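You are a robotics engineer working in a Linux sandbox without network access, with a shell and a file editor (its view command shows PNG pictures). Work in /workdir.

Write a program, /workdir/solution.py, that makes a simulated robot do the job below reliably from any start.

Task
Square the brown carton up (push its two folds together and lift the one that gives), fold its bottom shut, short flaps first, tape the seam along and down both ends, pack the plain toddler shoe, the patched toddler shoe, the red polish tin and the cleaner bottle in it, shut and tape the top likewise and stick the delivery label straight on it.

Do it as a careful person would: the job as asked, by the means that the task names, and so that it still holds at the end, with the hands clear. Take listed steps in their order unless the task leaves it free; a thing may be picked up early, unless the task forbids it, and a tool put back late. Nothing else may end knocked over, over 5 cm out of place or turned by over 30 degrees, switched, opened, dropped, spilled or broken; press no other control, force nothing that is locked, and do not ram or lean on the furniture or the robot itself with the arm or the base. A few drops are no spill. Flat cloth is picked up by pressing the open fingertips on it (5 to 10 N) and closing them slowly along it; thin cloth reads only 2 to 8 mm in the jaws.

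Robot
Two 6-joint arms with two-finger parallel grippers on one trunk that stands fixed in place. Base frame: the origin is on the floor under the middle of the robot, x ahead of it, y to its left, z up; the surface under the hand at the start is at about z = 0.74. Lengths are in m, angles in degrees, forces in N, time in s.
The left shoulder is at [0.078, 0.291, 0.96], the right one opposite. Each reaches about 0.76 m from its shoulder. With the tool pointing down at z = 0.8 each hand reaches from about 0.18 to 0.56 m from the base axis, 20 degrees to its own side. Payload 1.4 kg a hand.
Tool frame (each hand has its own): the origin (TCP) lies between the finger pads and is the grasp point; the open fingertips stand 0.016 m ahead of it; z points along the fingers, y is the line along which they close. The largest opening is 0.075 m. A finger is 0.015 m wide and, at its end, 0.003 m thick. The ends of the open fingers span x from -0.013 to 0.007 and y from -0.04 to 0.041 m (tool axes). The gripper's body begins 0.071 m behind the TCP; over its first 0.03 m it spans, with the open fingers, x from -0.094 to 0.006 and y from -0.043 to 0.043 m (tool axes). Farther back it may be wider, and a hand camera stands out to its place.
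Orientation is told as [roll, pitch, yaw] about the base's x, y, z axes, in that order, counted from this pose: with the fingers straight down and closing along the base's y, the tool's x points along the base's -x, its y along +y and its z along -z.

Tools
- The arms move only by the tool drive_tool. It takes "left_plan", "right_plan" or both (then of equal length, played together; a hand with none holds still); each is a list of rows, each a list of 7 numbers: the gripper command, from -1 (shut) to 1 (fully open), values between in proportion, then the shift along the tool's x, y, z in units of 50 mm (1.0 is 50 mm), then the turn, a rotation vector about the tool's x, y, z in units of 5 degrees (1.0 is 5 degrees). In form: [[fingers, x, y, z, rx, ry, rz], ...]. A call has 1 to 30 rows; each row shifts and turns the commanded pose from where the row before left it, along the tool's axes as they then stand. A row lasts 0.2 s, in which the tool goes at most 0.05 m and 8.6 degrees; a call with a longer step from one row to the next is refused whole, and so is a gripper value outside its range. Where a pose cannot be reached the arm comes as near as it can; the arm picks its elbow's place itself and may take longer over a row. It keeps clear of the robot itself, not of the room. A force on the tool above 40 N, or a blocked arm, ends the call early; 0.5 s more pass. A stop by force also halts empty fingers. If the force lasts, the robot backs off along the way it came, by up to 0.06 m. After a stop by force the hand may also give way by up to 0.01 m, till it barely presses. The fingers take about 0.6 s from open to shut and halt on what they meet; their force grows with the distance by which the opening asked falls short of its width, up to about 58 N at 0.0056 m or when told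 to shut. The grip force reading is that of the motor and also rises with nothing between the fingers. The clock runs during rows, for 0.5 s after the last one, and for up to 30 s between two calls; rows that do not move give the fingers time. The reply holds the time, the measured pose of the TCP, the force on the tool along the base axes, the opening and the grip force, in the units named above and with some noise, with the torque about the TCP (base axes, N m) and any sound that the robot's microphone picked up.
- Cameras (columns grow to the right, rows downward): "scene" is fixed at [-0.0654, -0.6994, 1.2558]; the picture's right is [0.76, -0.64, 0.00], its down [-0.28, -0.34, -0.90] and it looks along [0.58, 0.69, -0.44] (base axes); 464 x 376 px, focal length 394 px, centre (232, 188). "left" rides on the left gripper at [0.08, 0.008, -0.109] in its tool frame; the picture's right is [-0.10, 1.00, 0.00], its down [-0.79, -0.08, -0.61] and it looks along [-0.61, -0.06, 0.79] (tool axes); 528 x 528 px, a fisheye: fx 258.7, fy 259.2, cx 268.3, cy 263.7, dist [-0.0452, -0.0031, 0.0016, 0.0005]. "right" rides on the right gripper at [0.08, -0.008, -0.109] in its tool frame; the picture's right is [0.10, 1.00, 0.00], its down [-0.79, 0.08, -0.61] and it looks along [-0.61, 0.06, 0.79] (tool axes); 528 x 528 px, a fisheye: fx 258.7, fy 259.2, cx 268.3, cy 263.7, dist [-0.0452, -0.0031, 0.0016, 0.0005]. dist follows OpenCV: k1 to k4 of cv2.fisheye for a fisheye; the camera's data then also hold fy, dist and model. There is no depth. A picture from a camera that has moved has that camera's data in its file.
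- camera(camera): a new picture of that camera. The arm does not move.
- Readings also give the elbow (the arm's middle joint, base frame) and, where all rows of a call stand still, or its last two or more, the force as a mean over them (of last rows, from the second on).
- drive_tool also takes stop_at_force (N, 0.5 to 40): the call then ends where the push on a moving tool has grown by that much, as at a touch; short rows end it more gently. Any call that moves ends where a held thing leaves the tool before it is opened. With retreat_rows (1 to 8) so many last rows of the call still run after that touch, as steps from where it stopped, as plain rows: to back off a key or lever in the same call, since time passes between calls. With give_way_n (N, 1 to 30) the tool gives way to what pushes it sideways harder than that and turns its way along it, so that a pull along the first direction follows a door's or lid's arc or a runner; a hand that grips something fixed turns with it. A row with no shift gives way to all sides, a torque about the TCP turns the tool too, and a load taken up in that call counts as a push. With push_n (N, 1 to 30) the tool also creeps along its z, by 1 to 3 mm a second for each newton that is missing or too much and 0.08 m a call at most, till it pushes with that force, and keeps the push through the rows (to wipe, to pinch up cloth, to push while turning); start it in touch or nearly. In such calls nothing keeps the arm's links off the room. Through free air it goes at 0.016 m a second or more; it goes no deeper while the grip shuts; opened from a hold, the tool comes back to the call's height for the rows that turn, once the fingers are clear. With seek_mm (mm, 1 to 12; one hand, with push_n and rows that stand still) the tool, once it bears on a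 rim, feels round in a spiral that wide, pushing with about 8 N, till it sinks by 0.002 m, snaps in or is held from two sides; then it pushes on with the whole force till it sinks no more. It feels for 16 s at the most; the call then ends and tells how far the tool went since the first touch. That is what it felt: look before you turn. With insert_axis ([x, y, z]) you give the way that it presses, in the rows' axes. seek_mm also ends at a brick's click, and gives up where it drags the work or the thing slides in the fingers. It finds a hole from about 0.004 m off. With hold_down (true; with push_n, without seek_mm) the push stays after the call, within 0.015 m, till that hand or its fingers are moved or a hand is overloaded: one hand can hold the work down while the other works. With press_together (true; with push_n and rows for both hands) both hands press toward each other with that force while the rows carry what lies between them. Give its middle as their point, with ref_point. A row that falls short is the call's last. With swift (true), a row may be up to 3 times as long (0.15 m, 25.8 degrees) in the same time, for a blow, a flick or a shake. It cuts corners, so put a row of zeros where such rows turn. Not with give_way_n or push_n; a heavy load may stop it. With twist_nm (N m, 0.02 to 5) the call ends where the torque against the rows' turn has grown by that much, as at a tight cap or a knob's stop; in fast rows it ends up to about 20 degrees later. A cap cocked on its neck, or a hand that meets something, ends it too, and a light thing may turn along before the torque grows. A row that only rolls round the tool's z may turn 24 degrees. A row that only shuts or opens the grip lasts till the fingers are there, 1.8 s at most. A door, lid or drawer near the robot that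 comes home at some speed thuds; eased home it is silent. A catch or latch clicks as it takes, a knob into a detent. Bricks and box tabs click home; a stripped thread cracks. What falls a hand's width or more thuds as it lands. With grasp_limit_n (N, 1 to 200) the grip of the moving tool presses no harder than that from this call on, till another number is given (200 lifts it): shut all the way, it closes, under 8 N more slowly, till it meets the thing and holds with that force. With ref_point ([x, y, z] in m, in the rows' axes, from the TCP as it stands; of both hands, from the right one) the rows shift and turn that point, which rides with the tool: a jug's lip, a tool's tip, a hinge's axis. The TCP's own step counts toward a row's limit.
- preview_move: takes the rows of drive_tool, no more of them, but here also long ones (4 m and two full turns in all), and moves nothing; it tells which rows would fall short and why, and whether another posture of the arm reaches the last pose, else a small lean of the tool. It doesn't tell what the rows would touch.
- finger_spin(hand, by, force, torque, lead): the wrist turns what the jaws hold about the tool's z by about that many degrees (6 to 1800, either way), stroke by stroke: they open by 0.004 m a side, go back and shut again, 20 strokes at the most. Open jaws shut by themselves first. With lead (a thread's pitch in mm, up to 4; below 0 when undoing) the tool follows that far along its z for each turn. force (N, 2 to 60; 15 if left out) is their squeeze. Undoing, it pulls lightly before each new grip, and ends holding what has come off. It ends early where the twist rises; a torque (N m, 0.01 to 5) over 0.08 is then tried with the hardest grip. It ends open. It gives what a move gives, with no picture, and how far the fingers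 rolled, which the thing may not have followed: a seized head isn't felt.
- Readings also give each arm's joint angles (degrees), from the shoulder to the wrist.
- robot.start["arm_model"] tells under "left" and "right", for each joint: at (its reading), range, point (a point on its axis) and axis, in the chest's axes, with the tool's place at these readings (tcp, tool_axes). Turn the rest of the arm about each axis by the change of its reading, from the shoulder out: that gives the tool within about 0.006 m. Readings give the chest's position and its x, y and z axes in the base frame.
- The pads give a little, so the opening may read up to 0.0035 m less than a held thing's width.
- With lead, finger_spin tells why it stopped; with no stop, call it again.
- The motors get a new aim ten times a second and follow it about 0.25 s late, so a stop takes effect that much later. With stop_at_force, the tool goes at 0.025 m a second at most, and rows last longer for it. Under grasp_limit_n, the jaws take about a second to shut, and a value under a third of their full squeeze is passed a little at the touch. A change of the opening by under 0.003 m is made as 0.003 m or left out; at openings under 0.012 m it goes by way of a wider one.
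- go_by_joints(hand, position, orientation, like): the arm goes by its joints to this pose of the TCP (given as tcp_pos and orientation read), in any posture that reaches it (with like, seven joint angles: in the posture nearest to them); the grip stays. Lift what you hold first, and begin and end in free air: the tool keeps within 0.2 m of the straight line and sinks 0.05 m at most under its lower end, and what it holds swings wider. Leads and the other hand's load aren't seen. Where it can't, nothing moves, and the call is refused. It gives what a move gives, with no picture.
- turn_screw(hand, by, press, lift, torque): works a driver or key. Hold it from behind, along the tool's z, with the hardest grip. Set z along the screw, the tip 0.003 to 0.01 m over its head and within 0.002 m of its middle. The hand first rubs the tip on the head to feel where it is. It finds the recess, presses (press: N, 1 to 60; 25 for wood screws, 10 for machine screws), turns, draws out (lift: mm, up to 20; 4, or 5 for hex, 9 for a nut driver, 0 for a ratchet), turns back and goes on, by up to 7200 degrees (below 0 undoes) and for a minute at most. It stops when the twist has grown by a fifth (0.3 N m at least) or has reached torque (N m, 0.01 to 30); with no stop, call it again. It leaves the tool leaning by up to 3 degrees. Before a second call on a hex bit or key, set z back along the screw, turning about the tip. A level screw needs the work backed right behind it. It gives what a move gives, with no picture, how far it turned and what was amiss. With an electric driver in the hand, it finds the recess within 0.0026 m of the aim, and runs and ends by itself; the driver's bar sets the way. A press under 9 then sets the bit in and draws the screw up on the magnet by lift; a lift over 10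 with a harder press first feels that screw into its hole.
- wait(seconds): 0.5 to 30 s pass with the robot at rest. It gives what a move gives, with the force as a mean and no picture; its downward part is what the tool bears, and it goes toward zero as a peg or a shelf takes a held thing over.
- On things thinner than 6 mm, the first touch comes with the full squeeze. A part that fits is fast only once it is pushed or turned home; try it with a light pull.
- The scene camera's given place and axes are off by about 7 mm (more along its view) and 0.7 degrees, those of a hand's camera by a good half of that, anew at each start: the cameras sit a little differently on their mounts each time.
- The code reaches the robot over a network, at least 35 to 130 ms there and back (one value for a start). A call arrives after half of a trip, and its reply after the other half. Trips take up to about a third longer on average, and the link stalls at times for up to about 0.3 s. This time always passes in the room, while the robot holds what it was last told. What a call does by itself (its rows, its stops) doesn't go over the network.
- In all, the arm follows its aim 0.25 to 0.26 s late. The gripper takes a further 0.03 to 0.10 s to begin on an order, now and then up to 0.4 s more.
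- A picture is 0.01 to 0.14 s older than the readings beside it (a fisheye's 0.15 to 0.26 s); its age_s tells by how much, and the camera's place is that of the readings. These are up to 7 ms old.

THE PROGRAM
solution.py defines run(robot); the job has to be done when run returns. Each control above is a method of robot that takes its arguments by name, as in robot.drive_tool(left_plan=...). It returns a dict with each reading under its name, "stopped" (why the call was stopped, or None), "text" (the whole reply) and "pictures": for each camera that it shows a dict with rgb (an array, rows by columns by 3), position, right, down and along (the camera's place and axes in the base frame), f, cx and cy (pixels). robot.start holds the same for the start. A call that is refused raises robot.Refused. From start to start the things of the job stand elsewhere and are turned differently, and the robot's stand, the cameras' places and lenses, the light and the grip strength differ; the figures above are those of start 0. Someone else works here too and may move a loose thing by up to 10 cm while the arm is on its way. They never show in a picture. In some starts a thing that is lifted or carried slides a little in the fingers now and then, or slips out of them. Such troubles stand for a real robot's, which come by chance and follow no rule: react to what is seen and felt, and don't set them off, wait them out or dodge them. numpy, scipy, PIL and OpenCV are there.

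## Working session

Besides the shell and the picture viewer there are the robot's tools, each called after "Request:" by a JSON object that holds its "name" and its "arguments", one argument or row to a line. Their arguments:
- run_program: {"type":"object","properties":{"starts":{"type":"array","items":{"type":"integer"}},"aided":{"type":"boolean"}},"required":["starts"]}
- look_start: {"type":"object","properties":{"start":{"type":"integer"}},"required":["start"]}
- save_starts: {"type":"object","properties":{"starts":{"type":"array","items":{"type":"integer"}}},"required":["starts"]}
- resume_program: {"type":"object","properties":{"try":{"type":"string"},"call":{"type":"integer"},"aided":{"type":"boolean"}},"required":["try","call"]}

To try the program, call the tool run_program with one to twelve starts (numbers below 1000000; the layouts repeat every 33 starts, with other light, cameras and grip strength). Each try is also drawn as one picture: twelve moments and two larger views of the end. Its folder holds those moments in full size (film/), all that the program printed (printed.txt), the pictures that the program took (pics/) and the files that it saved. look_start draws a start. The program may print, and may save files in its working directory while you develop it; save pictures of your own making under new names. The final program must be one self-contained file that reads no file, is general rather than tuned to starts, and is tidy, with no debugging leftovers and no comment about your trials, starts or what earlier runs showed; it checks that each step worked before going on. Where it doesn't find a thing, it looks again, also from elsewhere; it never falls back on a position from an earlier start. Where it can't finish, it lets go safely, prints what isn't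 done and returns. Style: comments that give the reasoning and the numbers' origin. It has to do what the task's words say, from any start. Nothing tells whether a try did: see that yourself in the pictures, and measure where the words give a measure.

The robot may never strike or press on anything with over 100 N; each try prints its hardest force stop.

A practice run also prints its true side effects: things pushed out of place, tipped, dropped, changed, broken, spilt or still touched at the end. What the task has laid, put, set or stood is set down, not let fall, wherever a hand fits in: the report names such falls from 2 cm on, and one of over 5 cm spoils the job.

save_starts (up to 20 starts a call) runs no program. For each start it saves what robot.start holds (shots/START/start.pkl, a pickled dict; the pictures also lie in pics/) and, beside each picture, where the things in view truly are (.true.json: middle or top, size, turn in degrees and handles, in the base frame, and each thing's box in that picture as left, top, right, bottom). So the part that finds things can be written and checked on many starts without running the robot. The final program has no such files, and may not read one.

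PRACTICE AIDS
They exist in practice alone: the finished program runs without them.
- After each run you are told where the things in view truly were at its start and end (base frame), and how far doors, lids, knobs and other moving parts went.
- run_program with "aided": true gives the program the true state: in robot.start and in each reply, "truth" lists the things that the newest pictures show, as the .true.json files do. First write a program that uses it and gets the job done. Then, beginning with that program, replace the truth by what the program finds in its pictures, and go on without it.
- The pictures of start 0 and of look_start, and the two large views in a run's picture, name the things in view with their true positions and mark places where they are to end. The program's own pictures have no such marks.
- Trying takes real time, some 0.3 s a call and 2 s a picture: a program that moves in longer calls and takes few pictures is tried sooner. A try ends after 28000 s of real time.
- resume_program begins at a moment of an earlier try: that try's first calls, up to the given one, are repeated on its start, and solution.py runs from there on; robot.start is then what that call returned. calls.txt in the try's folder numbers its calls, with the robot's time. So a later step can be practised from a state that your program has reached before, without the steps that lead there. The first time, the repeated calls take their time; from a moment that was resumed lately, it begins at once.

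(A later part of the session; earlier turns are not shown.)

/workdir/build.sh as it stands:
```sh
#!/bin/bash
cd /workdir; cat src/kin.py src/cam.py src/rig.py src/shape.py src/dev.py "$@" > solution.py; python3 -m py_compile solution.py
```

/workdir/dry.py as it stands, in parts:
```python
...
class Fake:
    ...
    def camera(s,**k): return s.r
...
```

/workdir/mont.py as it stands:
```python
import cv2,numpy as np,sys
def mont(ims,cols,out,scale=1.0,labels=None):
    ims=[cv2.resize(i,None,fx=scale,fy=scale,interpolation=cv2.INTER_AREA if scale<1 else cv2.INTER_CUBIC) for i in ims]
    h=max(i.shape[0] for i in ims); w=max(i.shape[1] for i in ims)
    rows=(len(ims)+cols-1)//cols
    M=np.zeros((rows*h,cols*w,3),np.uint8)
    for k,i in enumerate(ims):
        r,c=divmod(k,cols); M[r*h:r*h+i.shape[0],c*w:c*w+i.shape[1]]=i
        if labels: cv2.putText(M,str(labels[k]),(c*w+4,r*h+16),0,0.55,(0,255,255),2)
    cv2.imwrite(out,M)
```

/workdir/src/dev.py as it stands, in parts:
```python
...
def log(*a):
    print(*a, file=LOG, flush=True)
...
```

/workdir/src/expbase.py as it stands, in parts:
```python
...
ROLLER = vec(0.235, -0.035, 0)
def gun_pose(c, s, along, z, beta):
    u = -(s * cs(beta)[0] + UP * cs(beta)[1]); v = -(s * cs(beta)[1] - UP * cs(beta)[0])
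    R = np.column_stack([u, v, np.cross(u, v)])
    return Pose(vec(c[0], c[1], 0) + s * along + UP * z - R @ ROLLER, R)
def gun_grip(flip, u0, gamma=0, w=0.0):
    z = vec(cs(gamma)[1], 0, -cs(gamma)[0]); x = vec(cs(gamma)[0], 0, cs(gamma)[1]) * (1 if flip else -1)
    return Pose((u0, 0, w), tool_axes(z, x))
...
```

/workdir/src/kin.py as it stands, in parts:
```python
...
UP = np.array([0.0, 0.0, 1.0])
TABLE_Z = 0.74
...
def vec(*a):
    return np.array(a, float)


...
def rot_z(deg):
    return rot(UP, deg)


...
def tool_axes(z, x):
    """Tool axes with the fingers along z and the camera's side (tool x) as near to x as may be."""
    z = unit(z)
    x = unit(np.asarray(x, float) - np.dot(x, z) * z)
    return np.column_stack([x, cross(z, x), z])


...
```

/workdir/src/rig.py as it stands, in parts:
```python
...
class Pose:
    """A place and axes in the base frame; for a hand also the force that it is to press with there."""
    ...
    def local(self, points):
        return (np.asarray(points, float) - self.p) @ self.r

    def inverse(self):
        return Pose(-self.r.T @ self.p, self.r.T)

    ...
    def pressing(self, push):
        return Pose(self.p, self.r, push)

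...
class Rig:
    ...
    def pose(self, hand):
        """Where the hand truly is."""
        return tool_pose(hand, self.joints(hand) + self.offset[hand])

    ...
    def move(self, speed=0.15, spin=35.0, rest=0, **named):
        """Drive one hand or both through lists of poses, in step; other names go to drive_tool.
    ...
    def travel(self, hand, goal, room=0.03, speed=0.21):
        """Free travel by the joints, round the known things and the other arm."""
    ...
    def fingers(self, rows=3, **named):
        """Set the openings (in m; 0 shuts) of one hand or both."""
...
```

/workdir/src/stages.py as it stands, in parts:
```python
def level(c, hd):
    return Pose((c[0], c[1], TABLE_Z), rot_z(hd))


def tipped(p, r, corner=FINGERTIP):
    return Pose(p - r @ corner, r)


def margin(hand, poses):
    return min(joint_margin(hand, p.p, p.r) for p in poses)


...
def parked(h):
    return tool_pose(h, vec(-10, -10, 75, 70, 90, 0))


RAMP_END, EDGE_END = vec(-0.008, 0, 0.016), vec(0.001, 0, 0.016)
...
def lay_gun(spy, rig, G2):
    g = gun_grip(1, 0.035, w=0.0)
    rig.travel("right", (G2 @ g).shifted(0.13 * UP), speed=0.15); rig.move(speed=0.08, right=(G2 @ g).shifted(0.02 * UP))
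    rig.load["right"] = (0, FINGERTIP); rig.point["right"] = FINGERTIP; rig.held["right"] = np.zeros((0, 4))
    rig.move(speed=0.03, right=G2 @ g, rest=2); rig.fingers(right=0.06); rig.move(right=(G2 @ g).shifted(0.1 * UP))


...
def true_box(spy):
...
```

View /workdir/runs/048_start0/film.png

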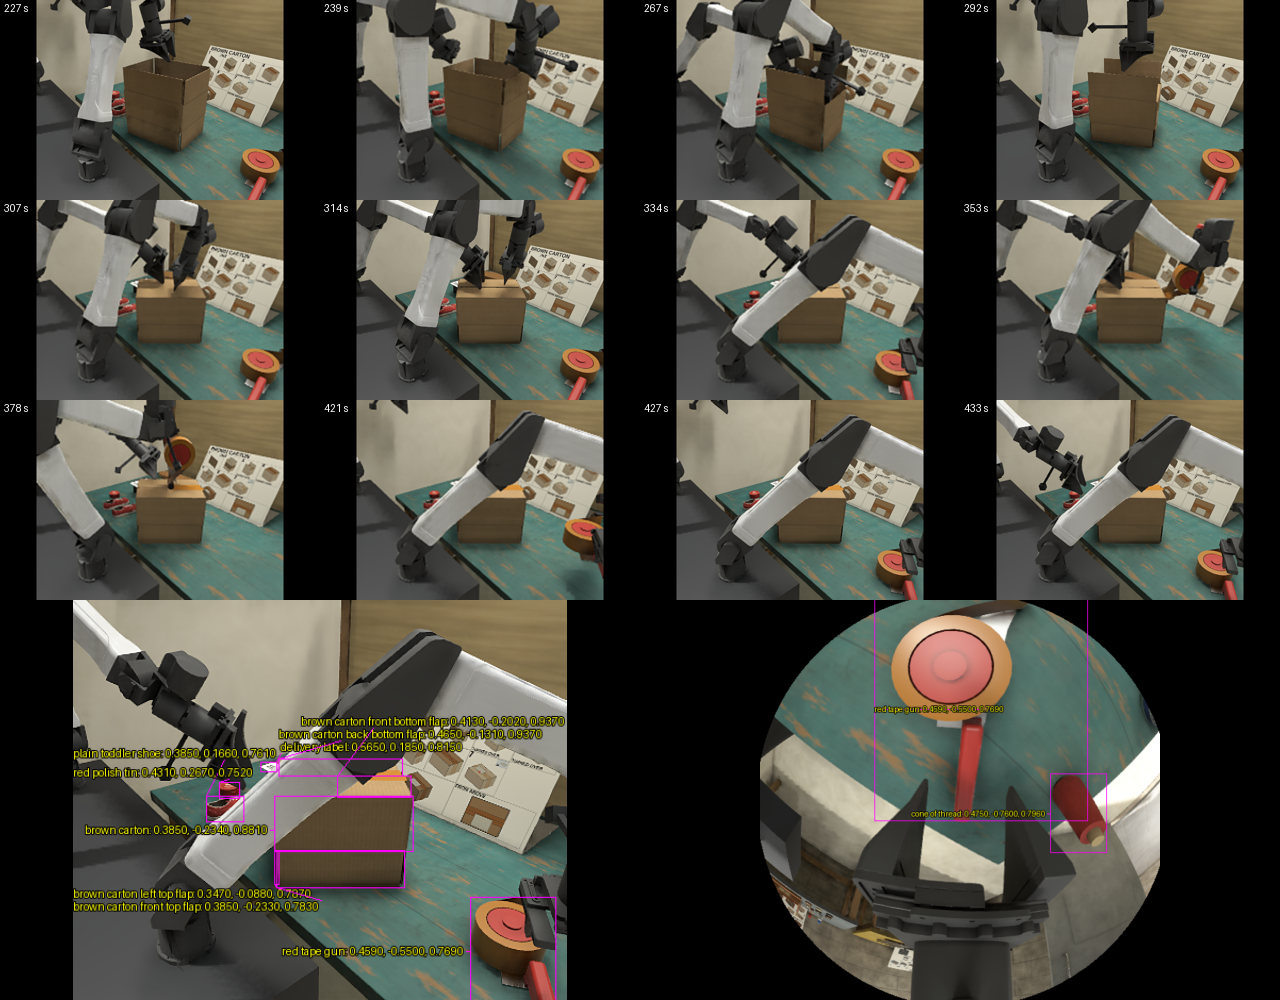

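```bash
cd /workdir && ls runs/048_start0/pics | tail -12 && cat show.py && cat zoom.py && cat lg.sh && cat src/dev.py && cat go.py
```

```text
153_right.json
153_right.png
161_right.json
161_right.png
166_right.json
166_right.png
186_scene.json
186_scene.png
200_scene.json
200_scene.png
203_left.json
203_left.png
import sys,glob,os
from mont import *
# show.py run [pattern|indices...] 
run=sorted(glob.glob('runs/*'+sys.argv[1]+'*'))[-1] if sys.argv[1]!='-' else max(glob.glob('runs/*'),key=os.path.getmtime)
fs=[f for f in sorted(glob.glob(run+'/pics/*.png')) if not os.path.basename(f).startswith('000')]
a=sys.argv[2:]
cols=int(a[0]) if a else 4; sc=float(a[1]) if len(a)>1 else 0.8
if len(a)>2:
    if a[2] in('scene','left','right'): fs=[f for f in fs if a[2] in f]; a=a[1:]
    if len(a)>2: fs=eval('fs['+a[2]+']') if ':' in a[2] else [fs[int(i)] for i in a[2].split(',')]
print(run,len(fs))
mont([cv2.imread(f) for f in fs],cols,'v/m1.png',sc,[os.path.basename(f)[:-4] for f in fs])
import sys,glob,os
from mont import *
# zoom.py x0 y0 x1 y1 scale cols cam slice [run]
x0,y0,x1,y1=map(int,sys.argv[1:5]); sc=float(sys.argv[5]); cols=int(sys.argv[6])
run=max(glob.glob('runs/*'),key=os.path.getmtime) if len(sys.argv)<10 else glob.glob('runs/'+sys.argv[9]+'*')[0]
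fs=[f for f in sorted(glob.glob(run+'/pics/*'+sys.argv[7]+'.png')) if not os.path.basename(f).startswith('000')]
fs=eval('fs['+sys.argv[8]+']') if ':' in sys.argv[8] else [fs[int(i)] for i in sys.argv[8].split(',')]
ims=[cv2.resize(cv2.imread(f)[y0:y1,x0:x1],None,fx=sc,fy=sc,interpolation=cv2.INTER_CUBIC) for f in fs]
mont([cv2.convertScaleAbs(i,alpha=1.5) for i in ims],cols,'v/m1.png',1,[os.path.basename(f)[:-4] for f in fs])
#!/bin/bash
# lg.sh [from] [to]: compact log of the last run
r=$(ls -d runs/* | tail -n 1); echo $r
sed -E 's/ t[0-9]+ / /; s/ (ba|fr|le|ri)tf=-?[0-9]\.[0-9]//g; s/ riw=[0-9.]+//; s/, /,/g; s/\[0\./[./g; s/,0\./,./g; s/,-0\./,-./g; s/  +/ /g; s/ t90$//; s/heard: //' $r/log.txt | awk -v a=${1:-0} -v b=${2:-9999} '/^#/{n=substr($1,2)+0} n>=a&&n<=b' | grep -vE "${X:-^zzz}" | cut -c1-${W:-170}


# ---- development only ----
import pickle
np.set_printoptions(precision=4, suppress=True, linewidth=200)
LOG = open("log.txt", "w")
def log(*a):
    print(*a, file=LOG, flush=True)
JLOG = []; STATES = {}
def flat(x):
    if isinstance(x, Pose): return ("__pose", x.p, x.r, x.push)
    if isinstance(x, dict): return {k: flat(v) for k, v in x.items()}
    if isinstance(x, (list, tuple)): return type(x)(flat(v) for v in x)
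    return x
def unflat(x):
    if isinstance(x, tuple) and len(x) == 4 and isinstance(x[0], str) and x[0] == "__pose": return Pose(*x[1:])
    if isinstance(x, dict): return {k: unflat(v) for k, v in x.items()}
    if isinstance(x, (list, tuple)): return type(x)(unflat(v) for v in x)
    return x
class Spy:
    verbose = True
    def __init__(s, robot):
        s.robot, s.start, s.Refused, s.n, s.truth, s.rig = robot, robot.start, robot.Refused, 0, {}, None
        s.note(robot.start)
    def note(s, r):
        s.now = {t["name"].replace("brown carton ", ""): t for t in r.get("truth") or []}
        s.truth.update(s.now)
    def angles(s):
        out = ""
        for n, t in sorted(s.now.items()):
            if "now" in t and (abs(t["now"]) > 1 and n != "back wall"): out += " %s=%g" % ("".join(w[:2] if i == 0 else w[0] for i, w in enumerate(n.split())), t["now"])
        c = s.now.get("brown carton")
        if c: out += " C%s y%.0f t%.0f" % (c["centre"], c["yaw"], c["tilt"])
        return out
    def __getattr__(s, name):
        def call(**k):
            r = getattr(s.robot, name)(**k); s.n += 1; s.note(r)
            if name == "camera":
                log("#%d cam %s" % (s.n, k["camera"]), s.angles())
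            else:
                if name == "wait": k = {"left_plan": 1, "right_plan": 1}
                t = "#%d t%.0f" % (s.n, r["clock"])
                for h in HANDS:
                    if h + "_plan" in k:
                        t += " %s%s F%s o%.0f" % (h[0].upper(), np.round(r[h + "_tcp_pos"], 3).tolist(), np.round(r[h + "_ft_force"]).astype(int).tolist(), r[h + "_opening"] * 1000)
                        if s.rig: t += " e%s" % np.round((r[h + "_tcp_pos"] - s.rig.aim[h].p) * 1000).astype(int).tolist()
                if s.rig:
                    for h in HANDS:
                        a = s.rig.aim[h]
                        JLOG.append((s.n, h, joints_for(h, a.p, a.r), np.delete(r[h + "_joint angles"], 2), r.get(h + "_mean force", r[h + "_ft_force"]), r[h + "_ft_torque"]))
                    pickle.dump(JLOG, open("jlog.pkl", "wb"))
                    pass
                extra = [l for l in r["text"].split("\n") if not l.startswith(("clock", "left_", "right_", "chest", "left joints", "right joints", "truth"))]
                log(t, *[e[:110] for e in extra], s.angles() if s.verbose else "")
            if s.rig:
                STATES[s.n] = pickle.dumps(flat({**{k: v for k, v in s.rig.__dict__.items() if k not in ("robot", "reply")}, "_truth": s.truth}))
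                pickle.dump(STATES, open("states.pkl", "wb"))
            return r
        return call
def save_state(name, **k):
    pickle.dump(k, open(name + ".pkl", "wb"))
# go.py [run call]: build the experiment (optionally resuming) and dry-run it
import sys,glob,pickle,subprocess
R=None
if len(sys.argv)>1:
    run=glob.glob('runs/'+sys.argv[1]+'*')[0]; n=int(sys.argv[2]); S=pickle.load(open(run+'/states.pkl','rb'))
    R=(n,S[max(k for k in S if k<=n)])
open('src/resume.py','w').write('RESUME = %r\n'%(R,))
subprocess.run('./build.sh src/resume.py src/expbase.py src/stages.py src/exp.py; python3 dry.py || echo \"(\" > solution.py; grep OVER /tmp/dry/log.txt; if grep TROUBLE /tmp/dry/log.txt; then echo \"(\" > solution.py; fi',shell=True)
```

View /workdir/runs/048_start0/pics/203_left.png

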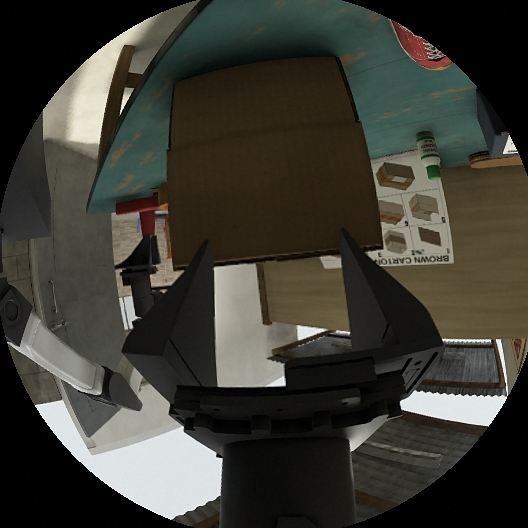

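```bash
cd /workdir && rm -f v/m1.png && python3 -c "
import cv2,numpy as np
a=cv2.imread('runs/048_start0/pics/203_left.png')[40:290,150:400]
a=cv2.convertScaleAbs(cv2.resize(a,None,fx=2.4,fy=2.4,interpolation=cv2.INTER_CUBIC),alpha=3.2)[::-1,::-1]
b=cv2.imread('runs/048_start0/pics/186_scene.png')[90:290,150:350]
b=cv2.resize(b,None,fx=3,fy=3,interpolation=cv2.INTER_CUBIC)
cv2.imwrite('v/m1.png',np.hstack([a,b]))
"; ls runs/048_start0/film; grep -n 'rip\|snap' runs/048_start0/log.txt | cut -c1-220 | head -20
```

```text
00_227s.png
01_239s.png
02_267s.png
03_292s.png
04_307s.png
05_314s.png
06_334s.png
07_353s.png
08_378s.png
09_421s.png
10_427s.png
11_433s.png
38:#139 t353 R[0.593, -0.3, 1.073] F[5, -3, -4] o22 e[9, -10, -2] heard: rip  babf=88.8 frbf=90.3 lebf=93.5 letf=1.2 lew=92.1 ribf=90 riw=92.1 C[0.385, -0.234, 0.881] y-41 t90
40:#140 t355 R[0.593, -0.3, 1.114] F[4, -3, -6] o22 e[9, -10, -3] heard: rip  babf=88.8 frbf=90.3 lebf=93.5 letf=1.2 lew=92.1 ribf=90 riw=92.1 C[0.385, -0.234, 0.881] y-41 t90
46:#143 t359 R[0.583, -0.293, 1.126] F[0, 0, -5] o22 e[0, -4, -6] heard: rip  babf=89.3 frbf=90.3 lebf=93.5 letf=1.2 lew=92.1 ribf=90 riw=92.1 C[0.385, -0.234, 0.881] y-41 t90
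48:#144 t363 R[0.53, -0.246, 1.143] F[3, -2, 1] o22 e[0, -2, -2] heard: rip  babf=89.8 frbf=90.3 lebf=93.5 letf=1.2 lew=92.1 ribf=90 riw=92.1 C[0.385, -0.234, 0.881] y-41 t90
54:#148 t378 R[0.418, -0.15, 1.15] F[4, -1, 5] o22 e[3, -4, 14] heard: rip, rip, rip  babf=89.8 frbf=90.3 lebf=93.5 letf=1.2 lew=92.1 ribf=90 C[0.385, -0.234, 0.881] y-41 t90
55:#149 t384 R[0.307, -0.053, 1.137] F[3, 0, 4] o22 e[2, -4, 15] heard: rip, rip, rip, rip, rip  babf=89.9 frbf=90.2 lebf=93.5 letf=1.2 lew=92.1 ribf=90 C[0.385, -0.234, 0.881] y-41 t90
56:#150 t386 R[0.276, -0.027, 1.13] F[2, -1, 4] o22 e[1, -4, 10] heard: rip  babf=89.9 frbf=90.2 lebf=93.5 letf=1.2 lew=92.1 ribf=90 C[0.385, -0.234, 0.881] y-41 t90
73:#158 t400 R[0.254, -0.006, 1.061] F[-4, 3, -8] o22 e[-9, 5, -14] heard: snap  babf=89.9 frbf=90.2 lebf=93.5 letf=1.2 lew=92.1 ribf=89.9 C[0.385, -0.234, 0.881] y-41 t90
```

View /workdir/v/m1.png

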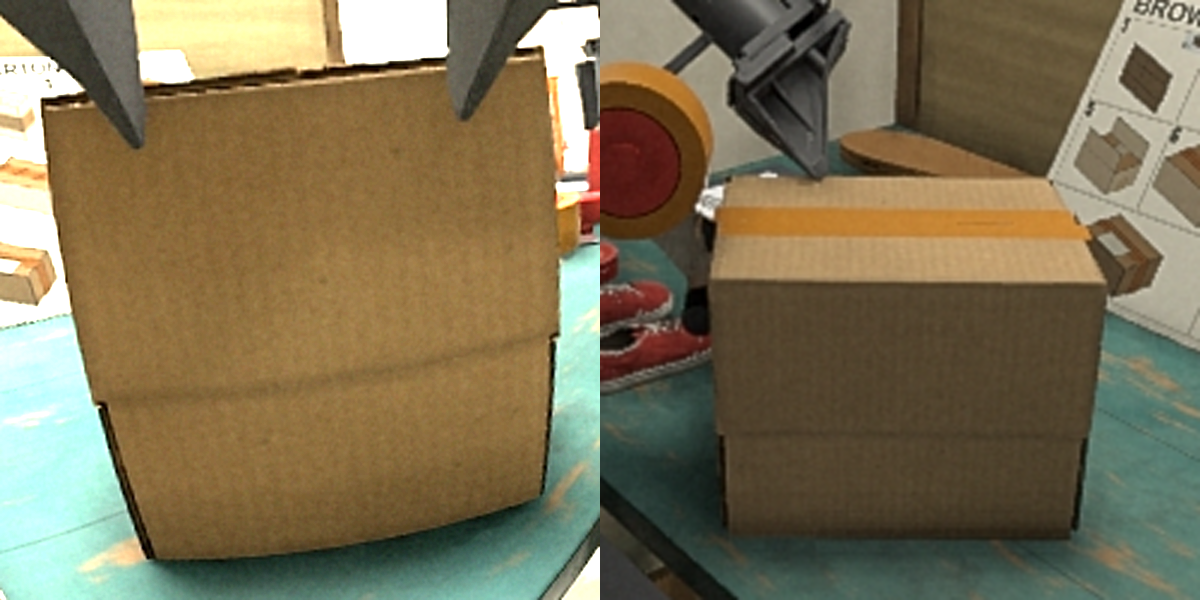

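```bash
cd /workdir
cat > src/exp.py <<'E'
def exp(spy, rig):
    box = level((0.439,-0.166), 139); top=0.199; s=box.r[:,0]
    g = gun_grip(1, 0.035, w=0.0); spy.verbose=False
    def at(along, up, beta, push=(0, 0)):
        return (gun_pose(box.p, s, along, TABLE_Z + top + up, beta) @ g).pressing(push[0] * s - push[1] * UP)
    def go(*steps, speed=0.025):
        rig.move(speed=speed, spin=15, rest=1, right=[at(*step) for step in steps])
        x = box.local((rig.pose("right") @ g.inverse()).at(ROLLER)) - top * UP
        log("   ", np.round(steps[-1][:3], 3), "roller", np.round(1000 * x))
    for b in (10,20,30,40): log(b, margin("right",[at(0.136,-0.06,b)]), margin("right",[at(0.136,0,b)]))
    al=-0.07
    for b in (100,108,114,120,126):
        go((al,0.002,b,(2,7))); al+=0.035; go((al,0.002,b,(2,7)))
    spy.camera(camera="scene")
E
python3 go.py 048 147; head -5 /tmp/dry/log.txt
```

```text
dry ok 10
10 -3.619362844954779 18.785469002944225
20 10.434912149746111 20.70026306650996
30 14.899625783977314 23.417905310724905
40 16.077465141827957 26.71212351729031
#148 t0 R[0.537, -0.25, 1.138] F[-1, -1, 0] o0 e[0, 0, 0]  
```

Request:
{"name": "resume_program", "arguments": {
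  "try": "runs/048_start0",
  "call": 147,
  "aided": true
}}

```text
start 0: the program ran to its end; ended at 391 s after 11 calls; force stops 0; side effects: parcel back bottom is still touched; parcel gun is still touched; picture: runs/049_start0/film.png
truly, at the start (base frame, m): plain toddler shoe middle [0.385, 0.166, 0.761], turned -88.0 degrees; brown carton inside top [0.426, -0.129, 0.828], turned -95.0 degrees; patched toddler shoe middle [0.385, 0.074, 0.761], turned -91.0 degrees; red polish tin middle [0.431, 0.267, 0.752], turned 167.0 degrees; cleaner bottle middle [0.687, 0.007, 0.784], turned 69.0 degrees; delivery label middle [0.565, 0.185, 0.815], turned -90.0 degrees; brown carton left bottom flap middle [0.384, -0.089, 0.749], turned to 0.0 degrees (shut 90.0, open 0.0); brown carton front bottom flap middle [0.377, -0.124, 0.742], turned to 0.0 degrees (shut 90.0, open 0.0); brown carton left wall middle [0.479, -0.098, 0.749], turned to 2.0 degrees (shut 90.0, open 0.0); brown carton back bottom flap middle [0.361, -0.293, 0.752], turned to 0.0 degrees (shut 90.0, open 0.0); brown carton right bottom flap middle [0.362, -0.328, 0.745], turned to -0.0 degrees (shut 90.0, open 0.0); label feeder middle [0.591, 0.185, 0.777], turned -90.0 degrees; brown carton back wall middle [0.459, -0.302, 0.752], turned to 178.0 degrees (shut 90.0, open 0.0); brown carton left top flap middle [0.573, -0.107, 0.749], turned to 0.0 degrees (shut 90.0, open 0.0); brown carton right wall middle [0.456, -0.337, 0.745], turned to 2.0 degrees (shut 90.0, open 0.0); brown carton front top flap middle [0.574, -0.142, 0.742], turned to 0.0 degrees (shut 90.0, open 0.0)
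truly, at the end (base frame, m): brown carton middle [0.385, -0.234, 0.881], turned -41.0 degrees; plain toddler shoe middle [0.385, 0.166, 0.761], turned -88.0 degrees; brown carton inside top [0.441, -0.168, 0.931], turned -41.0 degrees; patched toddler shoe middle [0.385, 0.074, 0.761], turned -91.0 degrees; red polish tin middle [0.431, 0.267, 0.752], turned 167.0 degrees; cleaner bottle middle [0.687, 0.007, 0.784], turned 69.0 degrees; delivery label middle [0.565, 0.185, 0.815], turned -90.0 degrees; brown carton back bottom flap middle [0.465, -0.131, 0.937], turned to 89.9 degrees (shut 90.0, open 0.0); red tape gun middle [0.463, -0.179, 1.035], turned 140.0 degrees; brown carton left bottom flap middle [0.38, -0.113, 0.931], turned to 93.5 degrees (shut 90.0, open 0.0); brown carton back wall middle [0.493, -0.098, 0.881], turned to 87.9 degrees (shut 90.0, open 0.0); brown carton left wall middle [0.347, -0.087, 0.881], turned to 92.1 degrees (shut 90.0, open 0.0); brown carton front bottom flap middle [0.413, -0.201, 0.937], turned to 90.2 degrees (shut 90.0, open 0.0); brown carton right bottom flap middle [0.498, -0.218, 0.933], turned to 90.0 degrees (shut 90.0, open 0.0); brown carton back top flap middle [0.493, -0.098, 0.783], turned to 0.3 degrees (shut 90.0, open 0.0); brown carton left top flap middle [0.347, -0.087, 0.787], turned to 1.2 degrees (shut 90.0, open 0.0)
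truly, parts that move: brown carton left bottom flap turns from 90 (shut) to 0 (open) degrees: 0 at the start, 0 to 93.6 on the way, 93.5 at the end; brown carton front bottom flap turns from 90 (shut) to 0 (open) degrees: 0 at the start, 0 to 90.3 on the way, 90.2 at the end; brown carton left wall turns from 90 (shut) to 0 (open) degrees: 2 at the start, 2 to 92.1 on the way, 92.1 at the end; brown carton back bottom flap turns from 90 (shut) to 0 (open) degrees: 0 at the start, -1.4 to 90.1 on the way, 89.9 at the end; brown carton right bottom flap turns from 90 (shut) to 0 (open) degrees: -0 at the start, -0 to 90 on the way, 90 at the end; brown carton back wall turns from 90 (shut) to 0 (open) degrees: 178 at the start, 87.9 to 178 on the way, 87.9 at the end; brown carton left top flap turns from 90 (shut) to 0 (open) degrees: 0 at the start, 0 to 1.3 on the way, 1.2 at the end; brown carton right wall turns from 90 (shut) to 0 (open) degrees: 2 at the start, 2 to 92.1 on the way, 92.1 at the end
```

```bash
cd /workdir && ./lg.sh; rm -f v/m1.png; python3 zoom.py 150 90 350 290 3 1 scene -1
```

```text
runs/049_start0
10 -3.619362844954779 18.785469002944225
20 10.434912149746111 20.70026306650996
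30 14.899625783977314 23.417905310724905
40 16.077465141827957 26.71212351729031
#148 R[.537,-.252,1.136] F[-2,1,-1] o22 e[0,-2,-2] rip 
 [ -0.07 0.002 100. ] roller [-56. 6. 2.]
#149 R[.511,-.23,1.137] F[5,-3,0] o22 e[1,-3,0] rip 
 [ -0.035 0.002 100. ] roller [-24. 6. 2.]
#150 R[.529,-.245,1.125] F[-2,1,1] o22 e[-2,-1,-3] 
 [ -0.035 0.002 108. ] roller [-22. 7. 2.]
#151 R[.504,-.224,1.126] F[5,-1,2] o22 e[0,-2,-2] rip 
 [ 0. 0.002 108. ] roller [9. 6. 2.]
#152 R[.516,-.234,1.116] F[-5,2,-2] o22 e[-3,0,-1] 
 [ 0. 0.002 114. ] roller [9. 5. 2.]
#153 R[.491,-.214,1.116] F[4,-2,2] o22 e[-1,-2,-2] rip 
 [ 0.035 0.002 114. ] roller [43. 6. 3.]
#154 R[.503,-.224,1.103] F[-3,0,0] o22 e[-2,-1,-2] 
 [ 0.035 0.002 120. ] roller [43. 6. 3.]
#155 R[.479,-.203,1.104] F[4,-1,2] o22 e[0,-3,-2] rip 
 [ 0.07 0.002 120. ] roller [75. 5. 3.]
#156 R[.489,-.212,1.09] F[1,0,3] o22 e[-2,-1,-2] 
 [ 0.07 0.002 126. ] roller [76. 5. 4.]
#157 R[.464,-.189,1.092] F[4,-1,0] o22 e[0,-1,0] rip 
 [ 0.105 0.002 126. ] roller [109. 4. 4.]
#158 cam scene babf=89.9 frbf=90.2 lebf=93.5 lew=92.1 ribf=90 C[.385,-.234,.881] y-41
```

View /workdir/v/m1.png

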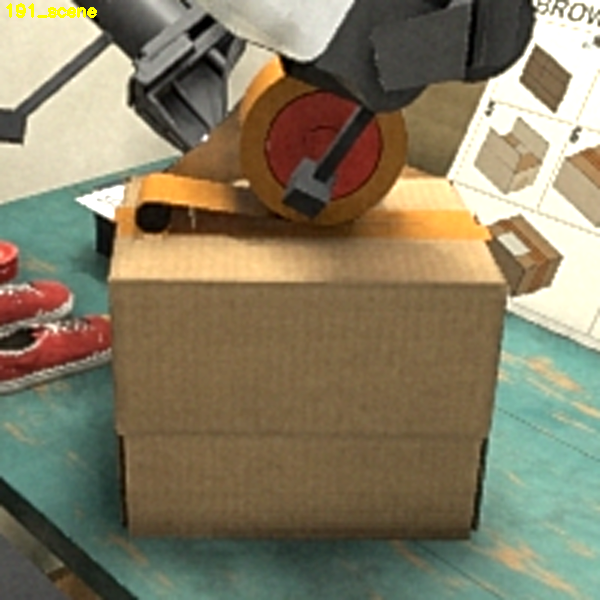

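```bash
cd /workdir && cat > src/exp.py <<'E'
def exp(spy, rig):
    box = level((0.439,-0.166), 139); top=0.199; s=box.r[:,0]
    g = gun_grip(1, 0.035, w=0.0); spy.verbose=False
    def at(along, up, beta, push=(0, 0)):
        return (gun_pose(box.p, s, along, TABLE_Z + top + up, beta) @ g).pressing(push[0] * s - push[1] * UP)
    def go(*steps, speed=0.025):
        rig.move(speed=speed, spin=15, rest=1, right=[at(*step) for step in steps])
        x = box.local((rig.pose("right") @ g.inverse()).at(ROLLER)) - top * UP
        log("   ", np.round(steps[-1][:3], 3), steps[-1][3:], "roller", np.round(1000 * x))
    go((0.103,0.001,35,(1,5)))
    go((0.115,0.001,24,(1,4))); go((0.125,-0.002,22,(0,3)));go((0.135,-0.01,22,(0,2))); go((0.135,-0.018,22,(-3,2)))
    go((0.135,-0.022,22,(-5,2))); go((0.135,-0.04,22,(-5,2))); go((0.135,-0.06,22,(-5,2)))
    spy.camera(camera="scene")
    go((0.135,-0.06,22,(-7,0))); go((0.135,-0.03,22,(-7,0)));go((0.135,-0.06,22,(-7,0)))
    spy.camera(camera="scene")
E
python3 go.py 048 150
```

```text
dry ok 11
```

Request:
{"name": "resume_program", "arguments": {
  "try": "runs/048_start0",
  "call": 150,
  "aided": true
}}

```text
start 0: the program ran to its end; ended at 406 s after 13 calls; force stops 0; side effects: parcel back bottom is still touched; parcel gun is still touched; picture: runs/050_start0/film.png
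truly, at the start (base frame, m): plain toddler shoe middle [0.385, 0.166, 0.761], turned -88.0 degrees; brown carton inside top [0.426, -0.129, 0.828], turned -95.0 degrees; patched toddler shoe middle [0.385, 0.074, 0.761], turned -91.0 degrees; red polish tin middle [0.431, 0.267, 0.752], turned 167.0 degrees; cleaner bottle middle [0.687, 0.007, 0.784], turned 69.0 degrees; delivery label middle [0.565, 0.185, 0.815], turned -90.0 degrees; brown carton left bottom flap middle [0.384, -0.089, 0.749], turned to 0.0 degrees (shut 90.0, open 0.0); brown carton front bottom flap middle [0.377, -0.124, 0.742], turned to 0.0 degrees (shut 90.0, open 0.0); brown carton left wall middle [0.479, -0.098, 0.749], turned to 2.0 degrees (shut 90.0, open 0.0); brown carton back bottom flap middle [0.361, -0.293, 0.752], turned to 0.0 degrees (shut 90.0, open 0.0); brown carton right bottom flap middle [0.362, -0.328, 0.745], turned to -0.0 degrees (shut 90.0, open 0.0); label feeder middle [0.591, 0.185, 0.777], turned -90.0 degrees; brown carton back wall middle [0.459, -0.302, 0.752], turned to 178.0 degrees (shut 90.0, open 0.0); brown carton left top flap middle [0.573, -0.107, 0.749], turned to 0.0 degrees (shut 90.0, open 0.0); brown carton right wall middle [0.456, -0.337, 0.745], turned to 2.0 degrees (shut 90.0, open 0.0); brown carton front top flap middle [0.574, -0.142, 0.742], turned to 0.0 degrees (shut 90.0, open 0.0)
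truly, at the end (base frame, m): brown carton middle [0.385, -0.234, 0.881], turned -41.0 degrees; plain toddler shoe middle [0.385, 0.166, 0.761], turned -88.0 degrees; brown carton inside top [0.442, -0.168, 0.931], turned -41.0 degrees; patched toddler shoe middle [0.385, 0.074, 0.761], turned -91.0 degrees; red polish tin middle [0.431, 0.267, 0.752], turned 167.0 degrees; cleaner bottle middle [0.687, 0.007, 0.784], turned 69.0 degrees; delivery label middle [0.565, 0.185, 0.815], turned -90.0 degrees; brown carton back bottom flap middle [0.465, -0.131, 0.937], turned to 89.9 degrees (shut 90.0, open 0.0); red tape gun middle [0.25, 0.002, 0.987], turned -40.0 degrees; brown carton left bottom flap middle [0.381, -0.113, 0.931], turned to 93.5 degrees (shut 90.0, open 0.0); brown carton back wall middle [0.493, -0.098, 0.881], turned to 87.9 degrees (shut 90.0, open 0.0); brown carton left wall middle [0.347, -0.086, 0.881], turned to 92.1 degrees (shut 90.0, open 0.0); brown carton front bottom flap middle [0.413, -0.201, 0.937], turned to 90.2 degrees (shut 90.0, open 0.0); brown carton left top flap middle [0.348, -0.087, 0.787], turned to 1.2 degrees (shut 90.0, open 0.0); brown carton right wall middle [0.532, -0.245, 0.881], turned to 92.1 degrees (shut 90.0, open 0.0); brown carton front top flap middle [0.386, -0.233, 0.783], turned to 1.2 degrees (shut 90.0, open 0.0)
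truly, parts that move: brown carton left bottom flap turns from 90 (shut) to 0 (open) degrees: 0 at the start, 0 to 93.5 on the way, 93.5 at the end; brown carton front bottom flap turns from 90 (shut) to 0 (open) degrees: 0 at the start, 0 to 90.3 on the way, 90.2 at the end; brown carton left wall turns from 90 (shut) to 0 (open) degrees: 2 at the start, 2 to 92.1 on the way, 92.1 at the end; brown carton back bottom flap turns from 90 (shut) to 0 (open) degrees: 0 at the start, 0 to 89.9 on the way, 89.9 at the end; brown carton right bottom flap turns from 90 (shut) to 0 (open) degrees: -0 at the start, -0 to -0 on the way, -0 at the end; brown carton back wall turns from 90 (shut) to 0 (open) degrees: 178 at the start, 87.9 to 178 on the way, 87.9 at the end; brown carton left top flap turns from 90 (shut) to 0 (open) degrees: 0 at the start, 0 to 1.2 on the way, 1.2 at the end; brown carton right wall turns from 90 (shut) to 0 (open) degrees: 2 at the start, 2 to 92.1 on the way, 92.1 at the end
```

```bash
cd /workdir && ./lg.sh; rm -f v/m1.png; python3 zoom.py 100 90 350 290 2.5 2 scene -2:
```

```text
runs/050_start0
#151 R[.245,.001,1.1] F[0,0,3] o22 e[-1,-3,3] 
 [ 0.103 0.001 35. ] ((1,5),) roller [113. -3. 3.]
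#152 R[.216,.027,1.064] F[1,0,-1] o22 e[-3,-1,-5] 
 [ 0.115 0.001 24. ] ((1,4),) roller [131. -2. -10.]
#153 R[.207,.034,1.05] F[1,0,-2] o22 e[-4,-1,-11] 
 [ 0.125 -0.002 22. ] ((0,3),) roller [135. 3. -14.]
#154 R[.2,.039,1.044] F[2,0,-2] o22 e[-3,-2,-10] 
 [ 0.135 -0.01 22. ] ((0,2),) roller [142. 2. -17.]
#155 R[.205,.035,1.034] F[0,0,-2] o22 e[-3,-1,-10] 
 [ 0.135 -0.018 22. ] ((-3,2),) roller [130. 10. -19.]
#156 R[.205,.034,1.029] F[0,0,-4] o22 e[-6,2,-9] 
 [ 0.135 -0.022 22. ] ((-5,2),) roller [130. 11. -23.]
#157 R[.206,.034,1.013] F[-2,0,-1] o22 e[-5,2,-7] 
 [ 0.135 -0.04 22. ] ((-5,2),) roller [129. 11. -39.]
#158 R[.205,.035,.992] F[0,0,-1] o22 e[-6,2,-7] 
 [ 0.135 -0.06 22. ] ((-5,2),) roller [130. 11. -59.]
#159 cam scene babf=89.9 frbf=90.2 lebf=93.5 lew=92.1 C[.385,-.234,.881] y-41
#160 R[.205,.035,.995] F[-4,5,-5] o22 e[-9,6,-7] snap,rip 
 [ 0.135 -0.06 22. ] ((-7,0),) roller [128. 9. -54.]
#161 R[.205,.035,1.023] F[-1,2,-7] o22 e[-10,7,-9] rip 
 [ 0.135 -0.03 22. ] ((-7,0),) roller [128. 8. -25.]
#162 R[.205,.036,.996] F[-4,2,0] o22 e[-9,7,-6] rip 
 [ 0.135 -0.06 22. ] ((-7,0),) roller [128. 6. -52.]
#163 cam scene babf=89.9 frbf=90.2 lebf=93.5 lew=92.1 C[.385,-.234,.881] y-41
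```

View /workdir/v/m1.png

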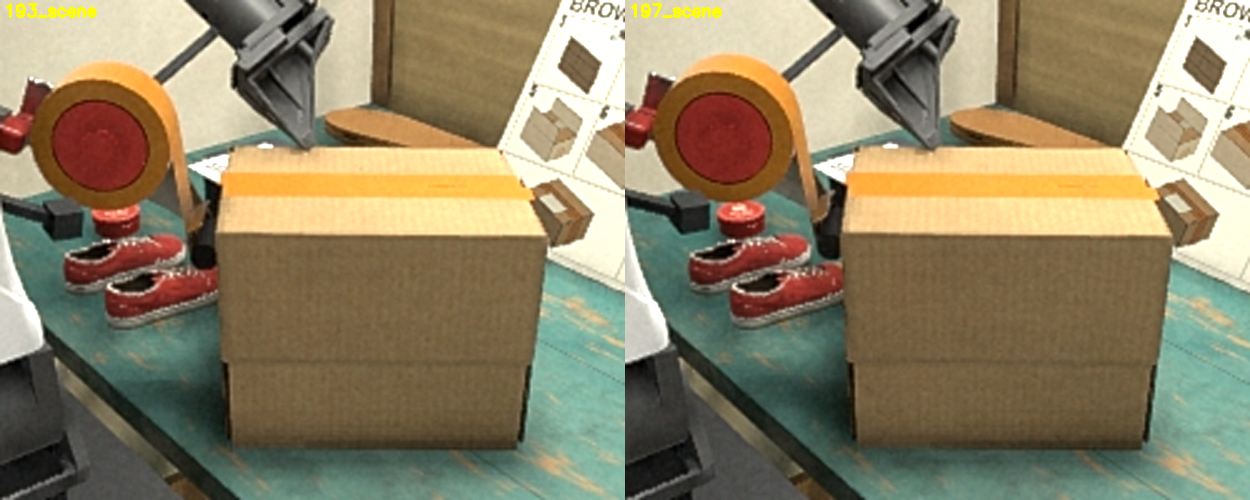

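```bash
cd /workdir
cat > src/exp.py <<'E'
def exp(spy, rig):
    box = level((0.439,-0.166), 139); top=0.199; s=box.r[:,0]
    g = gun_grip(1, 0.035, w=0.0); spy.verbose=False
    def at(along, up, beta, push=(0, 0)):
        return (gun_pose(box.p, s, along, TABLE_Z + top + up, beta) @ g).pressing(push[0] * s - push[1] * UP)
    def go(*steps, speed=0.025):
        rig.move(speed=speed, spin=15, rest=1, right=[at(*step) for step in steps])
        x = box.local((rig.pose("right") @ g.inverse()).at(ROLLER)) - top * UP
        log("   ", np.round(steps[-1][:3], 3), steps[-1][3:], "roller", np.round(1000 * x))
    go((0.113,0.001,42,(1,6))); go((0.118,0.001,40,(1,5))); go((0.125,-0.002,38,(0,4)));go((0.135,-0.012,36,(0,3))); go((0.133,-0.018,36,(-3,2)))
    go((0.133,-0.02,35,(-8,2))); go((0.133,-0.04,35,(-8,2))); go((0.133,-0.07,35,(-8,2)))
    for be in (42,48,54): go((0.133,-0.07,be,(-6,0)))
    go((0.133,-0.07,50),(0.17,-0.065,50))
    r2 = box.r @ tool_axes(vec(-1.25, 0.78, -1), rot_z(8) @ vec(1, 0, 0))
    side = lambda dz, push=0: tipped(box.at((0.055, -0.063, top + dz)), r2, EDGE_END).pressing(-push * UP)
    rig.move(speed=0.06, left=[side(0.0), side(0.03)])
    rig.travel("left", parked("left"))
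    lay_gun(spy, rig, Pose((0.385, -0.61, 0.769), rot_z(35))); spy.verbose=True; box=true_box(spy)
    rig.fingers(left=0.075); rig.travel("left", Pose(box.at((0.19,0,0.2)), box.r@tool_axes(vec(-0.9,0,-0.6), vec(1,0,0)))); spy.camera(camera="left")
E
sed -i 's/spy.verbose=False$/spy.verbose=False; spy.expect=(0.439,-0.166), 139/' src/exp.py; python3 go.py 048 150
```

```text
dry ok 22
```

Request:
{"name": "resume_program", "arguments": {
  "try": "runs/048_start0",
  "call": 150,
  "aided": true
}}

```text
start 0: the program ran to its end; ended at 437 s after 24 calls; force stops 0; side effects: none; picture: runs/051_start0/film.png
truly, at the start (base frame, m): plain toddler shoe middle [0.385, 0.166, 0.761], turned -88.0 degrees; brown carton inside top [0.426, -0.129, 0.828], turned -95.0 degrees; patched toddler shoe middle [0.385, 0.074, 0.761], turned -91.0 degrees; red polish tin middle [0.431, 0.267, 0.752], turned 167.0 degrees; cleaner bottle middle [0.687, 0.007, 0.784], turned 69.0 degrees; delivery label middle [0.565, 0.185, 0.815], turned -90.0 degrees; brown carton left bottom flap middle [0.384, -0.089, 0.749], turned to 0.0 degrees (shut 90.0, open 0.0); brown carton front bottom flap middle [0.377, -0.124, 0.742], turned to 0.0 degrees (shut 90.0, open 0.0); brown carton left wall middle [0.479, -0.098, 0.749], turned to 2.0 degrees (shut 90.0, open 0.0); brown carton back bottom flap middle [0.361, -0.293, 0.752], turned to 0.0 degrees (shut 90.0, open 0.0); brown carton right bottom flap middle [0.362, -0.328, 0.745], turned to -0.0 degrees (shut 90.0, open 0.0); label feeder middle [0.591, 0.185, 0.777], turned -90.0 degrees; brown carton back wall middle [0.459, -0.302, 0.752], turned to 178.0 degrees (shut 90.0, open 0.0); brown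 carton left top flap middle [0.573, -0.107, 0.749], turned to 0.0 degrees (shut 90.0, open 0.0); brown carton right wall middle [0.456, -0.337, 0.745], turned to 2.0 degrees (shut 90.0, open 0.0); brown carton front top flap middle [0.574, -0.142, 0.742], turned to 0.0 degrees (shut 90.0, open 0.0)
truly, at the end (base frame, m): brown carton middle [0.387, -0.234, 0.881], turned -40.0 degrees; plain toddler shoe middle [0.385, 0.166, 0.761], turned -88.0 degrees; patched toddler shoe middle [0.385, 0.074, 0.761], turned -91.0 degrees; red polish tin middle [0.431, 0.267, 0.752], turned 167.0 degrees; cleaner bottle middle [0.687, 0.007, 0.784], turned 69.0 degrees; delivery label middle [0.565, 0.185, 0.815], turned -90.0 degrees; brown carton left wall middle [0.348, -0.087, 0.881], turned to 92.1 degrees (shut 90.0, open 0.0); brown carton left bottom flap middle [0.382, -0.114, 0.931], turned to 93.5 degrees (shut 90.0, open 0.0); red tape gun middle [0.451, -0.549, 0.769], turned 35.0 degrees; brown carton left top flap middle [0.348, -0.088, 0.787], turned to 1.2 degrees (shut 90.0, open 0.0); brown carton back bottom flap middle [0.466, -0.131, 0.937], turned to 89.9 degrees (shut 90.0, open 0.0); cone of thread middle [0.475, -0.76, 0.796], turned -90.0 degrees; brown carton front bottom flap middle [0.415, -0.201, 0.937], turned to 90.2 degrees (shut 90.0, open 0.0); brown carton back wall middle [0.494, -0.098, 0.881], turned to 87.9 degrees (shut 90.0, open 0.0); brown carton back top flap middle [0.494, -0.098, 0.783], turned to 0.7 degrees (shut 90.0, open 0.0); brown carton front top flap middle [0.387, -0.234, 0.783], turned to 1.2 degrees (shut 90.0, open 0.0)
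truly, parts that move: brown carton left bottom flap turns from 90 (shut) to 0 (open) degrees: 0 at the start, 0 to 93.5 on the way, 93.5 at the end; brown carton front bottom flap turns from 90 (shut) to 0 (open) degrees: 0 at the start, 0 to 90.3 on the way, 90.2 at the end; brown carton left wall turns from 90 (shut) to 0 (open) degrees: 2 at the start, 2 to 92.1 on the way, 92.1 at the end; brown carton back bottom flap turns from 90 (shut) to 0 (open) degrees: 0 at the start, 0 to 89.9 on the way, 89.9 at the end; brown carton right bottom flap turns from 90 (shut) to 0 (open) degrees: -0 at the start, -0 to 89.9 on the way, 89.9 at the end; brown carton back wall turns from 90 (shut) to 0 (open) degrees: 178 at the start, 87.9 to 178 on the way, 87.9 at the end; brown carton left top flap turns from 90 (shut) to 0 (open) degrees: 0 at the start, 0 to 1.2 on the way, 1.2 at the end; brown carton right wall turns from 90 (shut) to 0 (open) degrees: 2 at the start, 2 to 92.1 on the way, 92.1 at the end
```

```bash
cd /workdir && ./lg.sh; rm -f v/m1.png; python3 zoom.py 150 40 400 290 2 2 left -1
```

```text
runs/051_start0
#151 R[.253,-.006,1.114] F[0,0,3] o22 e[0,-4,6] 
 [ 0.113 0.001 42. ] ((1,6),) roller [122. -1. 2.]
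#152 R[.242,.002,1.096] F[2,0,-1] o22 e[-3,-3,-13] 
 [ 0.118 0.001 40. ] ((1,5),) roller [135. 8. -17.]
#153 R[.235,.008,1.089] F[-1,-1,-2] o22 e[-3,-3,-14] 
 [ 0.125 -0.002 38. ] ((0,4),) roller [135. 9. -16.]
#154 R[.225,.019,1.077] F[2,0,-2] o22 e[-2,-2,-13] 
 [ 0.135 -0.012 36. ] ((0,3),) roller [142. 6. -22.]
#155 R[.229,.015,1.072] F[-1,1,-2] o22 e[-5,1,-12] 
 [ 0.133 -0.018 36. ] ((-3,2),) roller [131. 8. -21.]
#156 R[.227,.016,1.067] F[-3,1,-4] o22 e[-13,11,-8] rip 
 [ 0.133 -0.02 35. ] ((-8,2),) roller [128. 8. -21.]
#157 R[.227,.016,1.048] F[-4,2,-2] o22 e[-13,11,-6] rip 
 [ 0.133 -0.04 35. ] ((-8,2),) roller [128. 8. -39.]
#158 R[.226,.016,1.018] F[-6,2,0] o22 e[-13,10,-6] rip 
 [ 0.133 -0.07 35. ] ((-8,2),) roller [128. 8. -69.]
#159 R[.24,.005,1.04] F[-4,5,-5] o22 e[-13,8,-11] 
 [ 0.133 -0.07 42. ] ((-6,0),) roller [128. 4. -65.]
#160 R[.252,-.006,1.054] F[-4,4,-7] o22 e[-14,8,-12] 
 [ 0.133 -0.07 48. ] ((-6,0),) roller [129. 2. -64.]
#161 R[.266,-.017,1.067] F[-4,5,-8] o22 e[-15,10,-14] snap 
 [ 0.133 -0.07 54. ] ((-6,0),) roller [130. 0. -63.]
#162 R[.229,.013,1.063] F[0,-3,-5] o22 e[-2,-5,-14] 
 [ 0.17 -0.065 50. ] () roller [170. 2. -61.]
#163 L[.442,-.071,.986] F[1,0,-2] o0 e[1,-1,-1] 
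#164 L[.368,.356,1.18] F[2,0,3] o0 e[1,-1,-2] 
#165 R[.553,-.439,1.147] F[0,-1,-4] o22 e[-8,-3,-9] 
#166 R[.419,-.598,.903] F[4,-4,-3] o22 e[-9,-7,-3] 
#167 R[.421,-.6,.796] F[2,0,-2] o22 e[-7,-8,0] 
#168 R[.421,-.601,.775] F[0,0,0] o22 e[-3,-5,3] 
#169 R[.42,-.599,.774] F[1,-1,-1] o60 e[-4,-4,1] 
#170 R[.423,-.598,.87] F[1,0,-2] o60 e[-1,-3,-2] 
#171 cam scene frbf=90.2 ribf=89.9 C[.387,-.234,.881] y-40
box [ 0.439 -0.167] 140.0 92.1
#172 L[.368,.357,1.18] F[0,0,-1] o74 e[0,1,-1] frbf=90.2 ribf=89.9 C[.387,-.234,.881] y-40
#173 L[.296,-.047,.945] F[1,-4,0] o74 e[-1,0,-1] babf=89.9 frbf=90.2 lebf=93.5 lew=92.1 ribf=89.9 C[.387,-.234,.881] y-40
#174 cam left babf=89.9 frbf=90.2 lebf=93.5 lew=92.1 C[.387,-.234,.881] y-40
```

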